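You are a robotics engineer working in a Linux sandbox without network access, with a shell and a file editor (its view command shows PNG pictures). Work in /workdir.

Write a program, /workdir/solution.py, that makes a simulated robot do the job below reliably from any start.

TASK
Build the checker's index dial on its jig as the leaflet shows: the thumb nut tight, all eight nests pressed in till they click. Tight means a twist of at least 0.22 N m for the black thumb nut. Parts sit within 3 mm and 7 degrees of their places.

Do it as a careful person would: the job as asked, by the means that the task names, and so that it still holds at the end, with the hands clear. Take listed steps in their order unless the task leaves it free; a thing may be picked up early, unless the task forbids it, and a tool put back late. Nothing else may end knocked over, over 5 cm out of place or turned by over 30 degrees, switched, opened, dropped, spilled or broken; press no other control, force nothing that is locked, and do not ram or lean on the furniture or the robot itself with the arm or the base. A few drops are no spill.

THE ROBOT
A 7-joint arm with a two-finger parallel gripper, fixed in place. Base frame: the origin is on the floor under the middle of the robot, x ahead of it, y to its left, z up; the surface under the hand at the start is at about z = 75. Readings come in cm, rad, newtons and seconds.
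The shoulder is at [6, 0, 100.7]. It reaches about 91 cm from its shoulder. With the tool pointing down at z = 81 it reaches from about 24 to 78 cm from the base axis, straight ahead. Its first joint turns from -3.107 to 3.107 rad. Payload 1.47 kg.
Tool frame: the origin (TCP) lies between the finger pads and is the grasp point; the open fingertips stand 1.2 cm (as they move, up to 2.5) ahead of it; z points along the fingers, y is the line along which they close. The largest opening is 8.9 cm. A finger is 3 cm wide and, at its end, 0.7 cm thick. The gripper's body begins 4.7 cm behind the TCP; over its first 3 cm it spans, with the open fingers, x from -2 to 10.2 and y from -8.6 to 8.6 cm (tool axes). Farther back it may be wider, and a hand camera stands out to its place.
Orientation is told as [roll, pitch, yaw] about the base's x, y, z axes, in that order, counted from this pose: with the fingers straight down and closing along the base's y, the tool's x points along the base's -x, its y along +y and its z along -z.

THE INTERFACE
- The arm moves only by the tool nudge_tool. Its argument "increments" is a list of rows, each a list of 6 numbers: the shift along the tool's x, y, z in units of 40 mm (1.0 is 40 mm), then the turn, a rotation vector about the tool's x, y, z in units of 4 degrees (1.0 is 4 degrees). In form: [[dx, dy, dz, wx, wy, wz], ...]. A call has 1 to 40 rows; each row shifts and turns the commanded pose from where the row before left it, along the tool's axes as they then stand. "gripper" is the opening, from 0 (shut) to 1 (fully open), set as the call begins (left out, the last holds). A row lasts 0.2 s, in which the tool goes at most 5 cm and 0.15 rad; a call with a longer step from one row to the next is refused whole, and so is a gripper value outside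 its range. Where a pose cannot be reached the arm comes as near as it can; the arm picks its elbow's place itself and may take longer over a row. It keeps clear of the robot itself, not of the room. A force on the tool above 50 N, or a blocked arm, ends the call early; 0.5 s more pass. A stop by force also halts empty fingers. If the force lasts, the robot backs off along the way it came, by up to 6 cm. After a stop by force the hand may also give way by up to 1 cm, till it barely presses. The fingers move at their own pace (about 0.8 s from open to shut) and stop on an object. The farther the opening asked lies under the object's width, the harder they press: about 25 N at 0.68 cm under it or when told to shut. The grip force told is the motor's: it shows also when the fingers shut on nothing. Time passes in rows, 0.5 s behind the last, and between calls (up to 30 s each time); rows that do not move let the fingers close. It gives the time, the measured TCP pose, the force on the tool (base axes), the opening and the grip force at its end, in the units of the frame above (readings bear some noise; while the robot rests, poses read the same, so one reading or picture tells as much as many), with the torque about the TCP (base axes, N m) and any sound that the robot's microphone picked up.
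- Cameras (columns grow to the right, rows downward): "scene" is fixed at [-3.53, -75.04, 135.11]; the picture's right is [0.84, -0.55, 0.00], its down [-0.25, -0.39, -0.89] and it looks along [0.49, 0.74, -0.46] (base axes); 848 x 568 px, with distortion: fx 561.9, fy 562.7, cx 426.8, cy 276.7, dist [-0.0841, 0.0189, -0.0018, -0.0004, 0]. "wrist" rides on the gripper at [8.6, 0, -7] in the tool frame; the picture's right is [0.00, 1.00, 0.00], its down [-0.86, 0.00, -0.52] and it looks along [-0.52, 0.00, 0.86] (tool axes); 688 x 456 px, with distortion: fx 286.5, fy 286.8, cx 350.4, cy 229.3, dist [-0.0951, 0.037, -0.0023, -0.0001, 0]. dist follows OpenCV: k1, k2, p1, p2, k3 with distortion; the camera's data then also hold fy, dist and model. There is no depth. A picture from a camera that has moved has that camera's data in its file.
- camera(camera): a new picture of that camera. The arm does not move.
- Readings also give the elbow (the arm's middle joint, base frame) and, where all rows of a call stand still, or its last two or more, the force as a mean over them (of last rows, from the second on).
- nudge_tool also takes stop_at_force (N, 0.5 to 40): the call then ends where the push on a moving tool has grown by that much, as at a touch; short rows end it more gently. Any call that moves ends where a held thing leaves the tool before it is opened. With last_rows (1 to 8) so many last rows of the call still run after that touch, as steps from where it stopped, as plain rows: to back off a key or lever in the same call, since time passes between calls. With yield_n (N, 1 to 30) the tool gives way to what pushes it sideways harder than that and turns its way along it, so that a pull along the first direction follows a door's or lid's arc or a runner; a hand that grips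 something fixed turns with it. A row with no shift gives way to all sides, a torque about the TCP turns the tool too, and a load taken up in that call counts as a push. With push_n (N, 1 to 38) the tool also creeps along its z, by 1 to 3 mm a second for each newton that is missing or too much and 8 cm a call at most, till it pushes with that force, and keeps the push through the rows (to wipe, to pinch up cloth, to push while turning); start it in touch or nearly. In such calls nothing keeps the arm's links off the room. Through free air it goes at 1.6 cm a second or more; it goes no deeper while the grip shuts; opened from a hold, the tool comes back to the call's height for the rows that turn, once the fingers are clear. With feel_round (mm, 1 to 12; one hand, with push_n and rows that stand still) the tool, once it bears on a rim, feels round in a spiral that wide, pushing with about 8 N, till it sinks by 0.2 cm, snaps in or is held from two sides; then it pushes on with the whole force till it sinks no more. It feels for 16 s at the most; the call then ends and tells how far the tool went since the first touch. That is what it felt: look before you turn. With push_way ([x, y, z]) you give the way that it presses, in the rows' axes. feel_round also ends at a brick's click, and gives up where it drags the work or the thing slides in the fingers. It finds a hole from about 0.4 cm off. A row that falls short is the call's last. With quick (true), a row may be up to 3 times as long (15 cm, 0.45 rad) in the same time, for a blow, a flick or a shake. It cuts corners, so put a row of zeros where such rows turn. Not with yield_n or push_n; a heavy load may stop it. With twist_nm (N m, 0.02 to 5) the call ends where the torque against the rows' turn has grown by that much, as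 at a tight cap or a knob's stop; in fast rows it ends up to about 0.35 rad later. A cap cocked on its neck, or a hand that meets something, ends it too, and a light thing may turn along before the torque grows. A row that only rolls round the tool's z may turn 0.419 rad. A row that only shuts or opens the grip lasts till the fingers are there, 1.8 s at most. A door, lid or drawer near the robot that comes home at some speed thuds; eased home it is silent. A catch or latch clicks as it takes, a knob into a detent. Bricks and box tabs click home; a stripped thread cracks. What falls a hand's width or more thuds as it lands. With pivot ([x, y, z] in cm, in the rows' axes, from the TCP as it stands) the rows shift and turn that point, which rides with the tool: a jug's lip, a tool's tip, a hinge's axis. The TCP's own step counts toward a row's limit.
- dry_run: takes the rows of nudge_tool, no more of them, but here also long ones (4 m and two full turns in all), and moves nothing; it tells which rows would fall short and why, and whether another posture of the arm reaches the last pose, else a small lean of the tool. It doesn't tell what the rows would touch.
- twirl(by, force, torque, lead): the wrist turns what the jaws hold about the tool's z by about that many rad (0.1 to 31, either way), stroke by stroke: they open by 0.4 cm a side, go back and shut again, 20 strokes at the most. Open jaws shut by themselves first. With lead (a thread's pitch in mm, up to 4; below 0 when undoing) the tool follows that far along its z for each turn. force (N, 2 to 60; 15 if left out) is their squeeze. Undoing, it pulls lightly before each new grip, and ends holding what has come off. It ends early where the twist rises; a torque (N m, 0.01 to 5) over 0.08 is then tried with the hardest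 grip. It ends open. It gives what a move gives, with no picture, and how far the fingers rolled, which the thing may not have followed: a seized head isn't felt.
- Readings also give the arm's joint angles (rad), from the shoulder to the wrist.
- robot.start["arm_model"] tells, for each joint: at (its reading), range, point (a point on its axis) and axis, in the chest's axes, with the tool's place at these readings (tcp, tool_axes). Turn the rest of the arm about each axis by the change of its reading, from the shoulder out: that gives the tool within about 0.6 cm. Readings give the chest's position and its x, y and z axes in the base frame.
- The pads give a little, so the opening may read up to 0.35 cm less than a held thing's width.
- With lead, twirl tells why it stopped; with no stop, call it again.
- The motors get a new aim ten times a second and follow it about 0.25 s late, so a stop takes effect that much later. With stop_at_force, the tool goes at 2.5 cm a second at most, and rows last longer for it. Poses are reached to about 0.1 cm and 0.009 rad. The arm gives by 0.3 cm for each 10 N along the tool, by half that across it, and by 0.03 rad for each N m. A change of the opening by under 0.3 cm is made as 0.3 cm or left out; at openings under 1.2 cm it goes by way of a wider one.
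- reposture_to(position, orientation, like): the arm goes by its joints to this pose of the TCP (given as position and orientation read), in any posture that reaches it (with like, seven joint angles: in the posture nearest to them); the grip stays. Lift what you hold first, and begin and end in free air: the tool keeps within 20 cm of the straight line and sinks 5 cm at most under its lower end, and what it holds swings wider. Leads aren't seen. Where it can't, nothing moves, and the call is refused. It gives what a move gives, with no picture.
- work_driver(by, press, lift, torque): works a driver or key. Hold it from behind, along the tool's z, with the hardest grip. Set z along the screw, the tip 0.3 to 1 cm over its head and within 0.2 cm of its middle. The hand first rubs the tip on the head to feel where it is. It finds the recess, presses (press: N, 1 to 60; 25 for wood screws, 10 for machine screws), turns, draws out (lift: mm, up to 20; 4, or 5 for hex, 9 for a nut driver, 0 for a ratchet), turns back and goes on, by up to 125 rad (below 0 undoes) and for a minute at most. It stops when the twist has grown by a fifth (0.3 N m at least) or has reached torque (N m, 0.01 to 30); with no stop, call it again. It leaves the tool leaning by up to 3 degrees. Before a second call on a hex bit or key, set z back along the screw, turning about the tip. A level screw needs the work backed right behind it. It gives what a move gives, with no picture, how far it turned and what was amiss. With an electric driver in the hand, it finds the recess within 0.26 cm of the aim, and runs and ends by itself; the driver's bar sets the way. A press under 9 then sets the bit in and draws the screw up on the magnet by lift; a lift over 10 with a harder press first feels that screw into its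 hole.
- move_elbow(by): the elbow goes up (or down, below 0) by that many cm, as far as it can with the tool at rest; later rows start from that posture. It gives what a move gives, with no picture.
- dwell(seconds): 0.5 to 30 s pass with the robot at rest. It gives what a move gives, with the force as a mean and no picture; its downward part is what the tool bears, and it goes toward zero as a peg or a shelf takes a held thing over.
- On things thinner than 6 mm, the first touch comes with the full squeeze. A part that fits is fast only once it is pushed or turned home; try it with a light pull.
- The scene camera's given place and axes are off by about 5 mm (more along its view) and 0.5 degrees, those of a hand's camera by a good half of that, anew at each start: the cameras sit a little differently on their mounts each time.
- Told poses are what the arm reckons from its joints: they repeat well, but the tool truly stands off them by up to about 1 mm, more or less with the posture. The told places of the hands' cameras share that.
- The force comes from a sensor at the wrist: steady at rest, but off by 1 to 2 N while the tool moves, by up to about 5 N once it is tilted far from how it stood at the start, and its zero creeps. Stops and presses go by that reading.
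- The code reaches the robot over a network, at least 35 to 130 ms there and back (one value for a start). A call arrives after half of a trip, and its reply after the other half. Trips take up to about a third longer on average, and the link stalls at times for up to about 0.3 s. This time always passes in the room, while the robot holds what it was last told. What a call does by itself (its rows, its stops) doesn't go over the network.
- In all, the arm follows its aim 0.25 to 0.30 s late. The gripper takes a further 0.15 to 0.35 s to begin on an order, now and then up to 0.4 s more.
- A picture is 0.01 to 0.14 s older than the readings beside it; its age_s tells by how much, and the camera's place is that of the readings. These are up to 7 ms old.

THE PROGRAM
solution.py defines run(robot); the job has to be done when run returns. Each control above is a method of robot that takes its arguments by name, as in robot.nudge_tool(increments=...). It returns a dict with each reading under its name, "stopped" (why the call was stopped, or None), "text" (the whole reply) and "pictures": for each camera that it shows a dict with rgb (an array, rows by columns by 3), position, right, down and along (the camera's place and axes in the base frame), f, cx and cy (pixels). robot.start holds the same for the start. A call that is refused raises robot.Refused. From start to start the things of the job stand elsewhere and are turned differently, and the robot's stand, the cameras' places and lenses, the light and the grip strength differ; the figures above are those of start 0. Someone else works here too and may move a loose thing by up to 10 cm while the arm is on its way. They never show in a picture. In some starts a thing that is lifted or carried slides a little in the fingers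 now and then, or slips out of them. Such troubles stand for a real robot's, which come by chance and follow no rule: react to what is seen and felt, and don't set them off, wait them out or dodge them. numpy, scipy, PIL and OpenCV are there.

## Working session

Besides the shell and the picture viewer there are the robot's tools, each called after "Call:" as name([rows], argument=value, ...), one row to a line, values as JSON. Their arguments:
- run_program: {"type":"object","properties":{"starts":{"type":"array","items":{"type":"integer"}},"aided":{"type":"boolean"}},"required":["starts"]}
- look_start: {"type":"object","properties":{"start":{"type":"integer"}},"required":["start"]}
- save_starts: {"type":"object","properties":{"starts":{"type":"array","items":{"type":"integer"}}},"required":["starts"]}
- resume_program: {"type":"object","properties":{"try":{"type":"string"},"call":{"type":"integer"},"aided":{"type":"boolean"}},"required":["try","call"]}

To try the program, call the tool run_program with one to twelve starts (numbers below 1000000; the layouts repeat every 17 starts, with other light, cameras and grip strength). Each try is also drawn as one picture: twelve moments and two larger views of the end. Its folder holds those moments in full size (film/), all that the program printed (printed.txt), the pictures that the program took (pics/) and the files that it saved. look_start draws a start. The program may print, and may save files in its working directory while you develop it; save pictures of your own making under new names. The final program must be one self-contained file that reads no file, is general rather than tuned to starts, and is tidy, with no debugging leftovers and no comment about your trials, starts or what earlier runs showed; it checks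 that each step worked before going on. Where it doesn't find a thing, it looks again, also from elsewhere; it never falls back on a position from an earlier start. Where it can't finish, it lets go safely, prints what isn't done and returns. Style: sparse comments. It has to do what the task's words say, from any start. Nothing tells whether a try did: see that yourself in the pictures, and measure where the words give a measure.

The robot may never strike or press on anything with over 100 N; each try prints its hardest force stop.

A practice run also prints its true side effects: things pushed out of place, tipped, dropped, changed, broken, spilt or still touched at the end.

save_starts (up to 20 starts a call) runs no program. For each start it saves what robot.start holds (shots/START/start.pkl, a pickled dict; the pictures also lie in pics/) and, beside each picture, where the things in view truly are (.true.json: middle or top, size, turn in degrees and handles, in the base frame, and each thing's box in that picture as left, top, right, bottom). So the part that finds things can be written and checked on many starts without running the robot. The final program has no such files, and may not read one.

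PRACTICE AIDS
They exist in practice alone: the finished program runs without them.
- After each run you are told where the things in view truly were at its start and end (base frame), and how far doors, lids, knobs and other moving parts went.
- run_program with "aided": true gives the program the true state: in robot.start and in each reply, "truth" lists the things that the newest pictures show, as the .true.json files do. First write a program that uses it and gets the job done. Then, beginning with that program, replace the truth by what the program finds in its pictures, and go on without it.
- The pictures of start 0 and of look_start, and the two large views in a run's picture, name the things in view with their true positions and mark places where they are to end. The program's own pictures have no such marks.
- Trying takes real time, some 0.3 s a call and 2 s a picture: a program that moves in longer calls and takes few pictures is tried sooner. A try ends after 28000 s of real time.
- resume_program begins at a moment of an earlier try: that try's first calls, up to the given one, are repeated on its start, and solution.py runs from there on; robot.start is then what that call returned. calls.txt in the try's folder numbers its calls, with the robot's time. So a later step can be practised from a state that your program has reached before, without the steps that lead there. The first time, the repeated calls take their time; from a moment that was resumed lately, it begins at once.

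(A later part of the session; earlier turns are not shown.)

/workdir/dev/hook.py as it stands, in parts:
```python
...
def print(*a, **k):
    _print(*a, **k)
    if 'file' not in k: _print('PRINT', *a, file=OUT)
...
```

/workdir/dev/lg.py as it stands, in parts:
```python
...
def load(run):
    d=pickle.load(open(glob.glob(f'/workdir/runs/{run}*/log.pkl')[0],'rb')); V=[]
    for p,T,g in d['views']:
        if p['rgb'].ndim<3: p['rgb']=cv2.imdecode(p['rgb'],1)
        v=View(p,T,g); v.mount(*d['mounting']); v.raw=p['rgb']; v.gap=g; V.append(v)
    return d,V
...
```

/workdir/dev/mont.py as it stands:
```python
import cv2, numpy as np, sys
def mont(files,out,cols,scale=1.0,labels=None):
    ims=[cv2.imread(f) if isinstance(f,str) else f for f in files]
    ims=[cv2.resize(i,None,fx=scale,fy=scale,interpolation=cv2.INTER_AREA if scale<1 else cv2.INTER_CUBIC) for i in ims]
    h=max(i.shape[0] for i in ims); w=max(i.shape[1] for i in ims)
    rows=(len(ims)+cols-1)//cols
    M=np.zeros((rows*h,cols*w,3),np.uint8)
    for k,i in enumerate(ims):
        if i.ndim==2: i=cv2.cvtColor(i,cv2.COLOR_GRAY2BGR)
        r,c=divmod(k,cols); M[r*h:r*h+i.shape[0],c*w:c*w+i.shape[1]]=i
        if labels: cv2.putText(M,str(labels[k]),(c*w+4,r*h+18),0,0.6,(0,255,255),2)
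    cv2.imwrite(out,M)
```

```bash
cd /workdir && cat runs/017_start31/trace.txt | cut -c1-220; cat runs/017_start31/calls.txt | awk '{printf "%s %s %s | ", $1,$2,$4} END{print ""}'; cat > solution.py <<'E'
import numpy as np
def show(r, tag=''):
    print(tag, r['t'], np.round(r['position'],1), np.round(r['orientation'],2), 'q', np.round(r['joint angles'],2), 'elbow', r['elbow'], r['stopped'], r['ft_force'])
def run(robot):
    show(robot.start)
E
python - <<'E'
import pickle, numpy as np
J=pickle.load(open('/workdir/dev/J.pkl','rb'))
for k in range(17):
    j=J[k]
    j=np.array(j)
    if j.shape==(4,4): x,y,yaw=j[0,3],j[1,3],np.arctan2(j[1,0],j[0,0])
    else: x,y,yaw=j[:3]
    c,s=np.cos(yaw),np.sin(yaw)
    p=np.array([x+c*28.2-s*16.3,y+s*28.2+c*16.3])
    print(k, np.round([x,y,np.degrees(yaw)],1), 'pole', p.round(1), 'r', np.hypot(p[0]-6,p[1]).round(1), 'az', np.degrees(np.arctan2(p[1],p[0]-6)).round(0), 'jig r', np.hypot(x-6,y).round(1))
E
```

```text
jig [44.85  4.  ] -90.0 [-0.02 -0.17 -0.14  0.05  0.   -0.04] [array([-12. ,  12.2]), array([28.2, 13.4])]
   ! 46.1 None stopped in row 3: the arm was blocked; the commanded pose is   gap 8.9
PRINT Stopping: the hand was held up on its way
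  PUT BACK 46.1 None 8.9
PRINT Not done: thrust ring on the spindle; hub on the key; dowel 1 in the hub; dowel 2 in the hub; dial on the dowels; clamp ring on the dial; thumb nut tight; nest 1 clicked in; nest 2 clicked in; nest 3 clicked in; ne
1 1.6 nudge_tool | 2 2.7 move_elbow | 3 4.1 nudge_tool | 4 4.2 camera | 5 6.6 nudge_tool | 6 7.7 move_elbow | 7 7.8 camera | 8 9.6 nudge_tool | 9 11.0 move_elbow | 10 11.2 camera | 11 13.6 nudge_tool | 12 13.7 camera | 13 17.9 nudge_tool | 14 18.0 camera | 15 20.9 nudge_tool | 16 21.0 camera | 17 23.8 nudge_tool | 18 23.9 camera | 19 26.7 nudge_tool | 20 26.8 camera | 21 29.6 nudge_tool | 22 29.7 camera | 23 31.5 nudge_tool | 24 34.5 nudge_tool | 25 34.6 camera | 26 38.3 nudge_tool | 27 39.6 move_elbow | 28 41.0 nudge_tool | 29 41.1 camera | 30 42.5 nudge_tool | 31 44.5 nudge_tool | 32 46.1 nudge_tool | 33 46.9 nudge_tool | 
0 [ 39.7   9.2 270.1] pole [ 56.1 -19. ] r 53.5 az -21.0 jig r 34.9
1 [ 32.5  38.1 314.9] pole [63.9 29.6] r 65.0 az 27.0 jig r 46.4
2 [ 39.8  -6.1 269.8] pole [ 56.  -34.3] r 60.6 az -34.0 jig r 34.3
3 [ 44.8  14.  270.1] pole [ 61.1 -14.1] r 56.9 az -14.0 jig r 41.2
4 [ 36.2  41.5 314.7] pole [67.6 32.9] r 69.8 az 28.0 jig r 51.3
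5 [ 44.7  -1.1 269.7] pole [ 60.9 -29.3] r 62.2 az -28.0 jig r 38.7
6 [ 44.7   4.1 270.1] pole [ 61.1 -24.1] r 60.1 az -24.0 jig r 38.9
7 [ 50.    8.5 269.6] pole [ 66.1 -19.8] r 63.3 az -18.0 jig r 44.8
8 [ 29.1  41.5 314.9] pole [60.5 33.1] r 63.8 az 31.0 jig r 47.5
9 [ 44.8  -1.1 269.8] pole [ 61.  -29.3] r 62.4 az -28.0 jig r 38.8
10 [ 44.8 -11.1 269.9] pole [ 61.  -39.3] r 67.7 az -36.0 jig r 40.3
11 [ 46.5  38.1 315.1] pole [78.  29.7] r 77.9 az 22.0 jig r 55.6
12 [ 36.1  41.4 314.7] pole [67.5 32.8] r 69.7 az 28.0 jig r 51.1
13 [ 35.9  41.7 315. ] pole [67.4 33.2] r 69.8 az 28.0 jig r 51.3
14 [ 44.9   3.9 269.9] pole [ 61.1 -24.4] r 60.3 az -24.0 jig r 39.1
15 [ 39.1  45.1 315.3] pole [70.6 36.9] r 74.4 az 30.0 jig r 56.0
16 [ 45.  -11.  269.9] pole [ 61.2 -39.2] r 67.8 az -35.0 jig r 40.5
```

Call:
resume_program(try="017_start31", call=32, aided=true)

```text
start 31: the program ran to its end; ended at 46 s after 0 calls; force stops 0; side effects: none; picture: runs/019_start31/film.png
truly, at the start (base frame, cm): bronze thrust ring middle [50.8, 34.2, 75.5], turned 17.0 degrees; dial hub middle [32.5, 9.5, 76.2], turned 10.0 degrees; index dial middle [34.0, 31.7, 76.1], turned -89.0 degrees; steel clamp ring middle [48.1, 43.5, 75.5], turned 20.0 degrees; steel dowel middle [52.2, -20.9, 77.4], turned -74.0 degrees; steel dowel middle [53.4, -25.1, 77.4], turned -74.0 degrees; yellow reject gate middle [51.3, -36.2, 76.0], turned 13.0 degrees; red nest middle [31.8, -19.2, 76.3], turned -86.0 degrees; red nest middle [32.2, -24.4, 76.3], turned -86.0 degrees; red nest middle [32.6, -29.5, 76.3], turned -86.0 degrees; red nest middle [33.0, -34.7, 76.3], turned -86.0 degrees; red nest middle [37.1, -18.8, 76.3], turned -86.0 degrees; red nest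 middle [37.5, -24.0, 76.3], turned -86.0 degrees; red nest middle [37.9, -29.1, 76.3], turned -86.0 degrees; red nest middle [38.3, -34.3, 76.3], turned -86.0 degrees; black thumb nut middle [31.0, 45.2, 76.1], turned -49.0 degrees
truly, at the end (base frame, cm): bronze thrust ring middle [50.8, 34.2, 75.5], turned 17.0 degrees; dial hub middle [32.5, 9.5, 76.2], turned 10.0 degrees; index dial middle [34.0, 31.7, 76.1], turned -89.0 degrees; steel clamp ring middle [48.1, 43.5, 75.5], turned 20.0 degrees; steel dowel middle [52.2, -20.9, 77.4], turned -74.0 degrees; steel dowel middle [53.4, -25.1, 77.4], turned -74.0 degrees; yellow reject gate middle [51.3, -36.2, 76.0], turned 13.0 degrees; red nest middle [31.8, -19.2, 76.3], turned -86.0 degrees; red nest middle [32.2, -24.4, 76.3], turned -86.0 degrees; red nest middle [32.6, -29.5, 76.3], turned -86.0 degrees; red nest middle [33.0, -34.7, 76.3], turned -86.0 degrees; red nest middle [37.1, -18.8, 76.3], turned -86.0 degrees; red nest middle [37.5, -24.0, 76.3], turned -86.0 degrees; red nest middle [37.9, -29.1, 76.3], turned -86.0 degrees; red nest middle [38.3, -34.3, 76.3], turned -86.0 degrees; black thumb nut middle [31.0, 45.2, 76.1], turned -49.0 degrees
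 46.1 [ 65.7 -14.8  96. ] [-0.    0.01 -1.35] q [ 2.34 -0.66 -2.33  1.34 -0.47  1.34 -1.77] elbow [23.22, -12.21, 121.69] stopped in row 3: the arm was blocked; the commanded pose is now the measured one [0.3, 0.0, -0.3]
```

```bash
cd /workdir && ls runs/019_start31/film runs/017_start31/film; python - <<'E'
from PIL import Image
import glob
fs=sorted(glob.glob('/workdir/runs/019_start31/film/*'))
print(fs[-3:], Image.open(fs[-1]).size)
E
```

```text
runs/017_start31/film:
00_0s.png
01_7s.png
02_7s.png
03_14s.png
04_21s.png
05_27s.png
06_27s.png
07_34s.png
08_40s.png
09_46s.png
10_46s.png
11_47s.png

runs/019_start31/film:
00_0s.png
01_7s.png
02_7s.png
03_14s.png
04_21s.png
05_27s.png
06_27s.png
07_34s.png
08_40s.png
09_46s.png
10_46s.png
11_46s.png
['/workdir/runs/019_start31/film/09_46s.png', '/workdir/runs/019_start31/film/10_46s.png', '/workdir/runs/019_start31/film/11_46s.png'] (640, 400)
```

View /workdir/runs/017_start31/film.png

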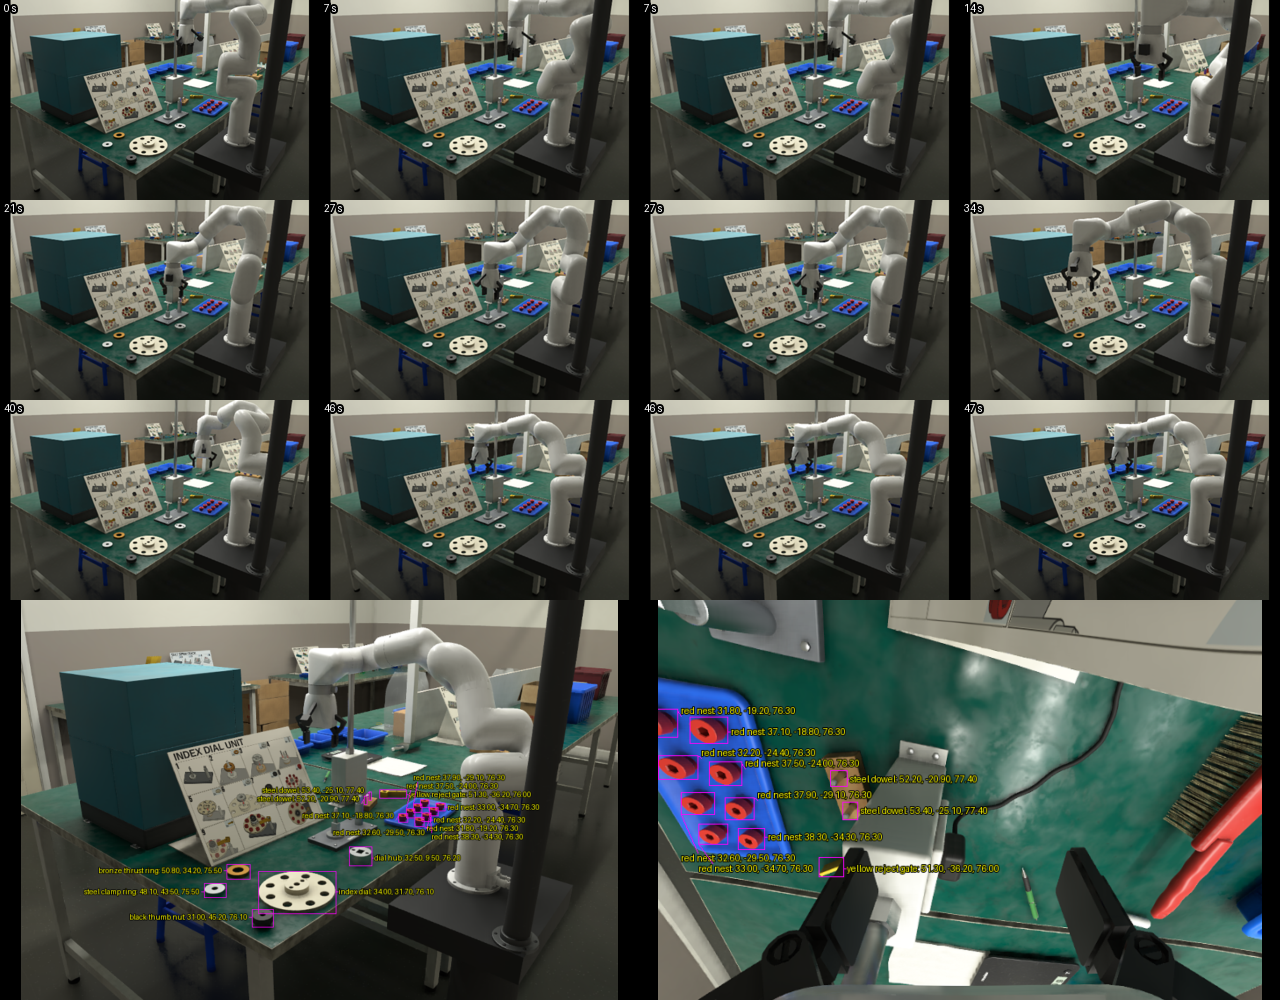

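```bash
cd /workdir
cat > dev/kin.py <<'E'
import pickle, numpy as np
from scipy.spatial.transform import Rotation as R
from scipy.optimize import least_squares
M=pickle.load(open('/workdir/shots/0/start.pkl','rb'))['arm_model']
def fk(q, upto=7):
    T=np.eye(4); pts=[]
    for k in range(upto):
        a=np.array(M['axis'][k]); a/=np.linalg.norm(a); p=np.array(M['point'][k])
        pts.append(T[:3,:3]@p+T[:3,3]+[0,0,100.7])
        S=np.eye(4); S[:3,:3]=R.from_rotvec(a*(q[k]-M['at'][k])).as_matrix(); S[:3,3]=p-S[:3,:3]@p
        T=T@S
    E=np.eye(4); E[:3,:3]=np.array(M['tool_axes']).T; E[:3,3]=M['tcp']
    T=T@E; T[2,3]+=100.7
    return T, np.array(pts)
def ik(T,q0,q3):
    def f(x):
        q=np.r_[x[:2],q3,x[2:]]; A=fk(q)[0]
        return np.r_[A[:3,3]-T[:3,3], 20*R.from_matrix(A[:3,:3]@T[:3,:3].T).as_rotvec()]
    r=least_squares(f,np.r_[q0[:2],q0[3:]]); return np.r_[r.x[:2],q3,r.x[2:]], r.cost
if __name__=='__main__':
    for z in (84,95,110):
      for r in (30,38,45,52,60,68):
        T=np.eye(4); T[:3,:3]=np.diag([1,-1,-1.]); T[:3,3]=6+r,0,z
        q,c=ik(T,np.array([0,0,0,1.2,0,1.2,0]),0)
        if c>1e-3: continue
        s=f'z{z} r{r} q2 {q[1]:.2f} |'
        qq=q
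        for q3 in (0.2,0.4,0.6,0.8,1.0,1.2,1.5):
            qq,c=ik(T,qq,q3)
            d=np.array([fk(q+t*(qq-q))[0][:3,3]-T[:3,3] for t in np.linspace(0,1,9)])
            i=np.argmax(np.linalg.norm(d,axis=1))
            s+=f' {q3}: el {fk(qq)[1][3][1]:.0f} sw {np.linalg.norm(d[i]):.1f}({d[i,2]:.1f})'
        print(s)
E
python dev/kin.py
cat > solution.py <<'E'
import numpy as np
def show(r, tag=''):
    print(tag, r['t'], np.round(r['position'],2), np.round(r['orientation'],3), 'q', np.round(r['joint angles'],2), 'elbow', r['elbow'], r['stopped'])
def fix(robot, r):
    q=r['joint angles']; p=r['position']; az=np.arctan2(p[1],p[0]-6)
    try:
        r=robot.reposture_to(position=p, orientation=r['orientation'], like=[az,0,0,q[3],0,q[5],q[6]]); show(r,'fix'); 
    except robot.Refused as e: print('refused', e)
    return r
def run(robot):
    r=robot.start; show(r)
    r=fix(robot,r); print(r['text'][-300:])
    r=robot.nudge_tool(increments=[[0,0,0,0,0,0]]); show(r)
    for k in range(3):
        r=robot.nudge_tool(increments=[[0,1,0,0,0,0]]*5); show(r)
        r=fix(robot,r)
    r=robot.move_elbow(by=-5); show(r)
    r=fix(robot,r)
E
```

```text
z84 r30 q2 -0.36 | 0.2: el 2 sw 0.1(0.1) 0.4: el 4 sw 0.2(0.2) 0.6: el 7 sw 0.6(0.5) 0.8: el 10 sw 1.2(1.1) 1.0: el 14 sw 2.3(2.2) 1.2: el 22 sw 4.9(4.8) 1.5: el 23 sw 6.5(5.9)
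z84 r38 q2 -0.08 | 0.2: el 1 sw 0.0(0.0) 0.4: el 1 sw 0.1(0.1) 0.6: el 2 sw 0.2(0.2) 0.8: el 3 sw 0.4(0.4) 1.0: el 4 sw 0.8(0.8) 1.2: el 6 sw 1.8(1.7) 1.5: el 18 sw 7.9(7.6)
z84 r45 q2 0.12 | 0.2: el -1 sw 0.0(-0.0) 0.4: el -2 sw 0.1(-0.1) 0.6: el -2 sw 0.3(-0.3) 0.8: el -4 sw 0.7(-0.7) 1.0: el -5 sw 1.5(-1.4) 1.2: el -9 sw 3.2(-2.9) 1.5: el -21 sw 11.7(-9.4)
z84 r52 q2 0.32 | 0.2: el -2 sw 0.1(-0.1) 0.4: el -3 sw 0.4(-0.3) 0.6: el -6 sw 0.9(-0.8) 0.8: el -8 sw 1.9(-1.8) 1.0: el -11 sw 3.7(-3.3) 1.2: el -16 sw 6.8(-5.8) 1.5: el -22 sw 14.4(-11.0)
z84 r60 q2 0.57 | 0.2: el -2 sw 0.1(-0.1) 0.4: el -5 sw 0.6(-0.6) 0.6: el -7 sw 1.5(-1.3) 0.8: el -10 sw 2.9(-2.6) 1.0: el -13 sw 5.1(-4.3) 1.2: el -16 sw 8.1(-6.6) 1.5: el -19 sw 14.1(-10.4)
z84 r68 q2 0.88 | 0.2: el -2 sw 0.2(-0.2) 0.4: el -4 sw 0.7(-0.6) 0.6: el -6 sw 1.6(-1.4) 0.8: el -8 sw 2.9(-2.5) 1.0: el -9 sw 4.7(-3.8) 1.2: el -10 sw 6.8(-5.2) 1.5: el -11 sw 10.7(-7.3)
z95 r30 q2 -0.58 | 0.2: el 4 sw 0.1(0.1) 0.4: el 8 sw 0.4(0.4) 0.6: el 12 sw 1.1(1.1) 0.8: el 19 sw 2.5(2.4) 1.0: el 28 sw 7.1(6.6) 1.2: el 25 sw 5.8(5.7) 1.5: el 7 sw 6.2(-2.2)
z95 r38 q2 -0.28 | 0.2: el 2 sw 0.1(0.1) 0.4: el 4 sw 0.3(0.2) 0.6: el 6 sw 0.6(0.6) 0.8: el 9 sw 1.4(1.4) 1.0: el 14 sw 3.2(3.2) 1.2: el 23 sw 8.4(8.2) 1.5: el 7 sw 3.3(-1.1)
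z95 r45 q2 -0.05 | 0.2: el 0 sw 0.0(0.0) 0.4: el 1 sw 0.0(0.0) 0.6: el 1 sw 0.1(0.1) 0.8: el 1 sw 0.3(0.3) 1.0: el 2 sw 0.5(0.5) 1.2: el 3 sw 1.2(1.2) 1.5: el 7 sw 3.5(3.5)
z95 r52 q2 0.18 | 0.2: el -1 sw 0.0(-0.0) 0.4: el -2 sw 0.2(-0.2) 0.6: el -3 sw 0.5(-0.5) 0.8: el -4 sw 1.0(-1.0) 1.0: el -6 sw 2.0(-1.9) 1.2: el -9 sw 3.7(-3.6) 1.5: el -16 sw 9.3(-8.6)
z95 r60 q2 0.46 | 0.2: el -2 sw 0.1(-0.1) 0.4: el -4 sw 0.4(-0.4) 0.6: el -5 sw 1.1(-1.0) 0.8: el -8 sw 2.1(-2.0) 1.0: el -10 sw 3.7(-3.5) 1.2: el -12 sw 6.0(-5.4) 1.5: el -16 sw 10.7(-9.0)
z95 r68 q2 0.85 | 0.2: el -1 sw 0.1(-0.1) 0.4: el -3 sw 0.5(-0.5) 0.6: el -4 sw 1.1(-1.0) 0.8: el -5 sw 2.1(-1.8) 1.0: el -6 sw 3.3(-2.7) 1.2: el -6 sw 4.7(-3.8) 1.5: el -7 sw 7.2(-5.2)
z110 r30 q2 -0.59 | 0.2: el 5 sw 0.2(0.1) 0.4: el 10 sw 0.7(0.6) 0.6: el 17 sw 2.2(1.8) 0.8: el 24 sw 5.6(4.6) 1.0: el 19 sw 4.4(4.3) 1.2: el 13 sw 5.5(0.3) 1.5: el 2 sw 6.7(1.3)
z110 r38 q2 -0.33 | 0.2: el 2 sw 0.1(0.1) 0.4: el 5 sw 0.4(0.3) 0.6: el 8 sw 1.0(0.9) 0.8: el 12 sw 2.6(2.3) 1.0: el 19 sw 6.7(6.1) 1.2: el 13 sw 4.6(4.5) 1.5: el 3 sw 3.6(0.6)
z110 r45 q2 -0.09 | 0.2: el 1 sw 0.0(0.0) 0.4: el 1 sw 0.1(0.1) 0.6: el 2 sw 0.3(0.3) 0.8: el 3 sw 0.6(0.6) 1.0: el 4 sw 1.3(1.3) 1.2: el 9 sw 4.0(3.8) 1.5: el 3 sw 1.2(1.1)
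z110 r52 q2 0.16 | 0.2: el -1 sw 0.0(-0.0) 0.4: el -1 sw 0.2(-0.2) 0.6: el -2 sw 0.4(-0.4) 0.8: el -3 sw 0.8(-0.8) 1.0: el -5 sw 1.5(-1.5) 1.2: el -7 sw 2.8(-2.7) 1.5: el -11 sw 6.3(-6.1)
z110 r60 q2 0.52 | 0.2: el -1 sw 0.1(-0.1) 0.4: el -2 sw 0.4(-0.4) 0.6: el -4 sw 0.8(-0.8) 0.8: el -5 sw 1.6(-1.5) 1.0: el -6 sw 2.6(-2.4) 1.2: el -7 sw 3.9(-3.5) 1.5: el -8 sw 6.4(-5.4)
```

Call:
run_program(starts=[0], aided=true)

```text
start 0: the program ran to its end; ended at 11 s after 10 calls; force stops 0; side effects: none; picture: runs/020_start0/film.png
truly, at the start (base frame, cm): bronze thrust ring middle [27.2, -2.9, 75.5], turned -61.0 degrees; dial hub middle [27.3, 12.1, 76.2], turned 32.0 degrees; index dial middle [31.8, 33.0, 76.1], turned -91.0 degrees; steel clamp ring middle [44.5, 21.8, 75.5], turned 93.0 degrees; steel dowel middle [44.5, -17.0, 77.4], turned -58.0 degrees; steel dowel middle [46.8, -20.7, 77.4], turned -58.0 degrees; yellow reject gate middle [58.6, -33.9, 76.0], turned 24.0 degrees; red nest middle [26.9, -15.9, 76.3], turned -91.0 degrees; red nest middle [26.8, -21.1, 76.3], turned -91.0 degrees; red nest middle [26.7, -26.3, 76.3], turned -91.0 degrees; red nest middle [26.6, -31.5, 76.3], turned -91.0 degrees; red nest middle [32.3, -16.0, 76.3], turned -91.0 degrees; red nest middle [32.2, -21.2, 76.3], turned -91.0 degrees; red nest middle [32.1, -26.4, 76.3], turned -91.0 degrees; red nest middle [32.0, -31.6, 76.3], turned -91.0 degrees; black thumb nut middle [50.4, 48.5, 76.1], turned 122.0 degrees
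truly, at the end (base frame, cm): bronze thrust ring middle [27.2, -2.9, 75.5], turned -61.0 degrees; dial hub middle [27.3, 12.1, 76.2], turned 32.0 degrees; index dial middle [31.8, 33.0, 76.1], turned -91.0 degrees; steel clamp ring middle [44.5, 21.8, 75.5], turned 93.0 degrees; steel dowel middle [44.5, -17.0, 77.4], turned -58.0 degrees; steel dowel middle [46.8, -20.7, 77.4], turned -58.0 degrees; yellow reject gate middle [58.6, -33.9, 76.0], turned 24.0 degrees; red nest middle [26.9, -15.9, 76.3], turned -91.0 degrees; red nest middle [26.8, -21.1, 76.3], turned -91.0 degrees; red nest middle [26.7, -26.3, 76.3], turned -91.0 degrees; red nest middle [26.6, -31.5, 76.3], turned -91.0 degrees; red nest middle [32.3, -16.0, 76.3], turned -91.0 degrees; red nest middle [32.2, -21.2, 76.3], turned -91.0 degrees; red nest middle [32.1, -26.4, 76.3], turned -91.0 degrees; red nest middle [32.0, -31.6, 76.3], turned -91.0 degrees; black thumb nut middle [50.4, 48.5, 76.1], turned 122.0 degrees
 0.0 [ 33.47 -28.19 111.77] [ 0.002 -0.002  0.002] q [-0.58 -0.28 -0.18  1.89 -0.05  1.52  2.39] elbow [2.9, 0.8, 130.3] None
fix 1.1 [ 33.46 -28.18 111.78] [ 0.002 -0.002  0.002] q [-0.85 -0.27  0.04  1.89  0.01  1.52  2.33] elbow [4.3, 2.2, 130.3] None
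.002, 0.002]
ft_force: [-0.1, 0.0, -0.2]
wrist_torque: [-0.01, -0.02, 0.0]
finger_gap: 8.87
gripper_force: 0.1
joint angles: [-0.848, -0.272, 0.04, 1.89, 0.012, 1.524, 2.328]
elbow: [4.3, 2.2, 130.3]
chest position: [0.01, 0.01, 100.69]
chest axes: [[1.0, 0.0, 0.0], [0.0, 1.0, 0.0], [0.0, 0.0, 1.0]]
 1.9 [ 33.46 -28.18 111.79] [ 0.002 -0.002  0.002] q [-0.85 -0.27  0.04  1.89  0.01  1.52  2.33] elbow [4.3, 2.2, 130.3] None
 3.6 [ 33.44  -8.14 111.82] [0.    0.    0.004] q [-0.71 -0.66  0.27  2.16  0.16  1.63  2.65] elbow [-3.7, 10.19, 126.91] None
fix 4.5 [ 33.44  -8.19 111.84] [ 0.002 -0.002  0.002] q [-0.76 -0.67  0.3   2.15  0.18  1.63  2.62] elbow [-3.31, 10.9, 126.82] None
 6.8 [ 33.33  11.77 111.78] [0.002 0.    0.004] q [-0.79 -0.9   0.65  2.1   0.51  1.8   2.92] elbow [-6.0, 16.58, 122.19] None
fix 8.7 [ 33.37  11.72 111.78] [0.002 0.    0.004] q [-0.56 -0.78  0.57  2.11  0.4   1.71  3.06] elbow [-7.29, 11.8, 124.6] None
 9.7 [ 33.32  18.33 111.85] [-0.002 -0.002  0.003] q [-0.78 -0.9   0.76  2.01  0.59  1.82  3.06] elbow [-6.21, 17.01, 121.9] None
refused it found no way there; nothing moved
 10.6 [ 33.3   18.27 111.83] [0.002 0.    0.004] q [-0.77 -0.9   0.76  2.02  0.59  1.82  3.06] elbow [-6.21, 16.89, 121.89] None
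fix 11.4 [ 33.3   18.27 111.84] [0.002 0.    0.004] q [-0.77 -0.9   0.76  2.02  0.59  1.82  3.06] elbow [-6.21, 16.89, 121.89] None
```

```bash
cd /workdir && python - <<'E'
import pickle, numpy as np, json, glob, os
for k in sorted(map(int,os.listdir('shots'))):
    s=pickle.load(open(f'shots/{k}/start.pkl','rb'))
    print(k, s['chest position'], s['arm_model']['point'][1], s['position'], np.round(s['orientation'],2), np.round(s['joint angles'],2))
E
cat dev/t16.py dev/t13.py dev/lg.py
```

```text
0 [0.01, 0.01, 100.69] [6.0, 0.0, 0.0] [33.47, -28.19, 111.77] [ 0. -0.  0.] [-0.58 -0.28 -0.18  1.89 -0.05  1.52  2.39]
1 [0.02, 0.01, 100.69] [6.0, 0.0, 0.0] [44.8, 4.07, 106.61] [0. 0. 0.] [ 1.46 -0.7  -0.97  2.03 -0.56  1.56 -2.52]
2 [0.02, -0.0, 100.7] [6.0, 0.0, 0.0] [23.32, -27.71, 106.7] [0. 0. 0.] [-0.97 -0.52 -0.03  2.24 -0.01  1.42  2.14]
3 [0.01, 0.01, 100.69] [6.0, 0.0, 0.0] [47.48, 24.46, 108.13] [0. 0. 0.] [ 0.5   0.01  0.04  1.7  -0.    1.43 -2.61]
4 [0.01, 0.0, 100.69] [6.0, 0.0, 0.0] [16.69, 33.39, 112.85] [0. 0. 0.] [ 1.26 -0.41  0.    1.98  0.    1.57 -1.88]
5 [-0.01, 0.01, 100.72] [6.0, 0.0, 0.0] [34.06, -31.36, 112.43] [0. 0. 0.] [-0.4  -0.19 -0.38  1.78 -0.07  1.54  2.36]
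6 [0.02, -0.0, 100.69] [6.0, 0.0, 0.0] [36.4, 14.48, 111.92] [0. 0. 0.] [ 1.22 -0.57 -0.53  2.03 -0.28  1.61 -2.4 ]
7 [-0.01, 0.0, 100.71] [6.0, 0.0, 0.0] [35.47, 39.89, 109.35] [0. 0. 0.] [ 0.92  0.07  0.01  1.6   0.    1.48 -2.21]
8 [-0.0, 0.01, 100.7] [6.0, 0.0, 0.0] [37.83, 9.74, 112.92] [0. 0. 0.] [ 1.14 -0.59 -0.56  2.   -0.3   1.65 -2.51]
9 [0.01, 0.03, 100.7] [6.0, 0.0, 0.0] [38.8, -25.22, 106.08] [-0.  0.  0.] [-0.68 -0.22  0.02  2.01  0.    1.36  2.48]
10 [-0.0, 0.0, 100.71] [6.0, 0.0, 0.0] [47.27, -9.58, 112.3] [0. 0. 0.] [-0.96 -0.22  0.64  1.77  0.13  1.54  2.8 ]
11 [0.01, 0.02, 100.71] [6.0, 0.0, 0.0] [34.24, 10.69, 110.58] [-0.  0.  0.] [ 1.13 -0.7  -0.49  2.15 -0.31  1.62 -2.42]
12 [0.0, 0.0, 100.69] [6.0, 0.0, 0.0] [39.05, 24.86, 108.76] [0. 0. 0.] [ 0.76 -0.22 -0.1   1.93 -0.02  1.44 -2.48]
13 [0.0, 0.01, 100.69] [6.0, 0.0, 0.0] [41.99, 22.52, 103.97] [0. 0. 0.] [ 0.83 -0.19 -0.25  2.03 -0.05  1.3  -2.54]
14 [0.01, -0.01, 100.71] [6.0, 0.0, 0.0] [35.79, -13.33, 111.77] [0. 0. 0.] [-1.64 -0.81  0.72  2.03  0.51  1.75  2.15]
15 [-0.02, 0.0, 100.7] [6.0, 0.0, 0.0] [45.14, 25.85, 103.83] [0. 0. 0.] [ 0.58 -0.03  0.    1.87  0.    1.3  -2.56]
16 [-0.02, 0.0, 100.69] [6.0, 0.0, 0.0] [41.57, -28.74, 113.04] [ 0. -0.  0.] [-0.36 -0.05 -0.3   1.63 -0.02  1.56  2.48]
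from lg import *
import sol, pickle
KINDS={k.name:k for k in vars(sol).values() if isinstance(k,Kind)}
def unsnap(run,tag):
    class U(pickle.Unpickler):
        def persistent_load(self,p):
            return {'kind':lambda:KINDS[p[1]],'robot':lambda:None,'img':lambda:np.zeros(p[1],np.float32),'step':lambda:next(s for s in STEPS if s.title==p[1])}[p[0]]()
        def find_class(self,mod,name): return getattr(sol,name) if name in('Thing','Job','Arm','View','Solid') else super().find_class(mod,name)
    return U(open(glob.glob(f'/workdir/runs/{run}*/snap_{tag}*.pkl')[0],'rb')).load()
class FakeArm:
    def __init__(s,a): s.__dict__.update(a.__dict__)
    def grip(s,g): s.gap=g
    def move(s,goal,*a,**k): s.aim=s.state=goal.copy(); s.tool=tool_pose(goal); print('  move',goal); return True
    def raise_elbow(s): pass
    def picture(s): s.view=s.view.moved(s.tool); return s.view
if __name__=='__main__':
    j=unsnap('015_start20','2_'); j.arm=FakeArm(j.arm); j.trail=deque(maxlen=6); print(j.arm.aim)
    r=sol.route
    def rt(a,b,t,p,so):
        try: return r(a,b,t,p,so)
        except Trouble: print('FAIL',a,b,gaps(np.array([a,b]),p,so).round(1), np.degrees([a[3]-azimuth(a),b[3]-azimuth(b)]),norm(b[:2]-SHOULDER[:2])); raise
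    sol.route=rt
    j.survey({})
import sys,glob,pickle,json,time; sys.path.insert(0,'dev')
from sol import *
np.set_printoptions(precision=1,suppress=True,linewidth=170)
J=pickle.load(open('dev/J.pkl','rb')); ALL=pickle.load(open('dev/ALL.pkl','rb'))
KN={'bronze':THRUST_RING,'dial hub':HUB,'index':DIAL,'steel clamp':CLAMP_RING,'black':NUT,'yellow':GATE,'steel dowel':DOWEL,'red':NEST}
def truth_thing(t):
    for n,k in KN.items():
        if t['name'].startswith(n):
            T=pose(*t['centre'][:2],t['foot_top_z'][0],rad(t['yaw']))
            return Thing(k,T@pose(2.75,1) if k is GATE else T)
def world(s):
    jig=pose(J[s][0],J[s][1],75,J[s][2])
    things=[x for x in map(truth_thing,ALL[s]) if x]
    L=pickle.load(open(glob.glob(f'runs/00[56]_start{s}/log.pkl')[0],'rb')); V=[]
    for c in L[:4]:
        T=np.eye(4); T[:3,:3]=c['R']; T[:3,3]=c['tcp']; V.append(View(c,T,8.87))
    h=search(V,JIG,pose(z=BENCH),(10,80,-50,70),cell=.35,count=1)[0][1]
    lf=jig@inv(h)@search(V,LEAFLET,h,(-45,20,3,22),yaws=rad(np.arange(-6,6.1,1)),count=1)[0][1]
    d=[t.T[:3,3] for t in things if t.kind is DOWEL]
    return jig,things,[Thing(JIG,jig),Thing(LEAFLET,lf),Thing(MAST,jig@pose(28.1,13.4)),Thing(BLOCK,pose(*((d[0]+d[1])/2)[:2],75,np.arctan2(*(d[0]-d[1])[1::-1])))]
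if __name__=='__main__':
  for s in range(17):
    jig,things,fixed=world(s)
    steps=[(THRUST_RING,0,0,2),(HUB,0,0,3),(DOWEL,1.9,0,3.4),(DOWEL,-1.9,0,3.4),(DIAL,0,0,5.4),(CLAMP_RING,0,0,7.6),(NUT,0,0,8.6)]+[(NEST,*p,5.4) for p in NEST_PLACES]+[(GATE,11,0,7.8)]
    t0=time.time(); out=[]
    for k,*p in steps:
        th=[t for t in things if t.kind is k][0]; things.remove(th)
        solids=[x for t in things+fixed for x in t.solids()]+[COLUMN,CHECKER.at(jig)]
        c,st,D=choose_grasp(th,jig@pose(*p),solids,rad([0,-8,8,-16,16,24,32]))
        out.append(f'{k.name[:4]} {c:.1f}'+(f'/{np.degrees(st[4]):.0f}' if st is not None and abs(st[4])>.01 else ''))
        fixed.append(Thing(k,jig@pose(*p)))
    print(s,', '.join(out),round(time.time()-t0))
import sys,glob,pickle,json,time; sys.path.insert(0,'/workdir/dev')
from sol import *
from mont import mont
np.set_printoptions(precision=3,suppress=True,linewidth=190)
def load(run):
    d=pickle.load(open(glob.glob(f'/workdir/runs/{run}*/log.pkl')[0],'rb')); V=[]
    for p,T,g in d['views']:
        if p['rgb'].ndim<3: p['rgb']=cv2.imdecode(p['rgb'],1)
        v=View(p,T,g); v.mount(*d['mounting']); v.raw=p['rgb']; v.gap=g; V.append(v)
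    return d,V
def overlay(v,kind,T,half=None,zoom=4,reach=3,screens=(),size=None,gain=1):
    P=v.project(apply(T,kind.outline[:,:3])); c=(P.min(0)+P.max(0))/2
    half=half or (P.max(0)-P.min(0)).max()/2+12
    if size: zoom=size/2/half
    M=np.array([[zoom,0,zoom*(half-c[0])],[0,zoom,zoom*(half-c[1])]]); n=int(2*half*zoom)
    im=cv2.warpAffine(np.clip(255*(v.raw[...,::-1]/255.)**(1/gain),0,255).astype(np.uint8),M,(n,n),flags=cv2.INTER_CUBIC)
    shown,at,ac,good=v.edges(kind.outline,T,reach,screens)
    f=lambda p:tuple((16*(M@np.r_[p,1])).round().astype(int))
    for i,a,g in zip(shown,at,good):
        cv2.circle(im,f(P[i]),24,(0,255,0),-1,cv2.LINE_AA,4)
        if g: cv2.circle(im,f(a),20,(0,0,255),-1,cv2.LINE_AA,4)
    return im
```

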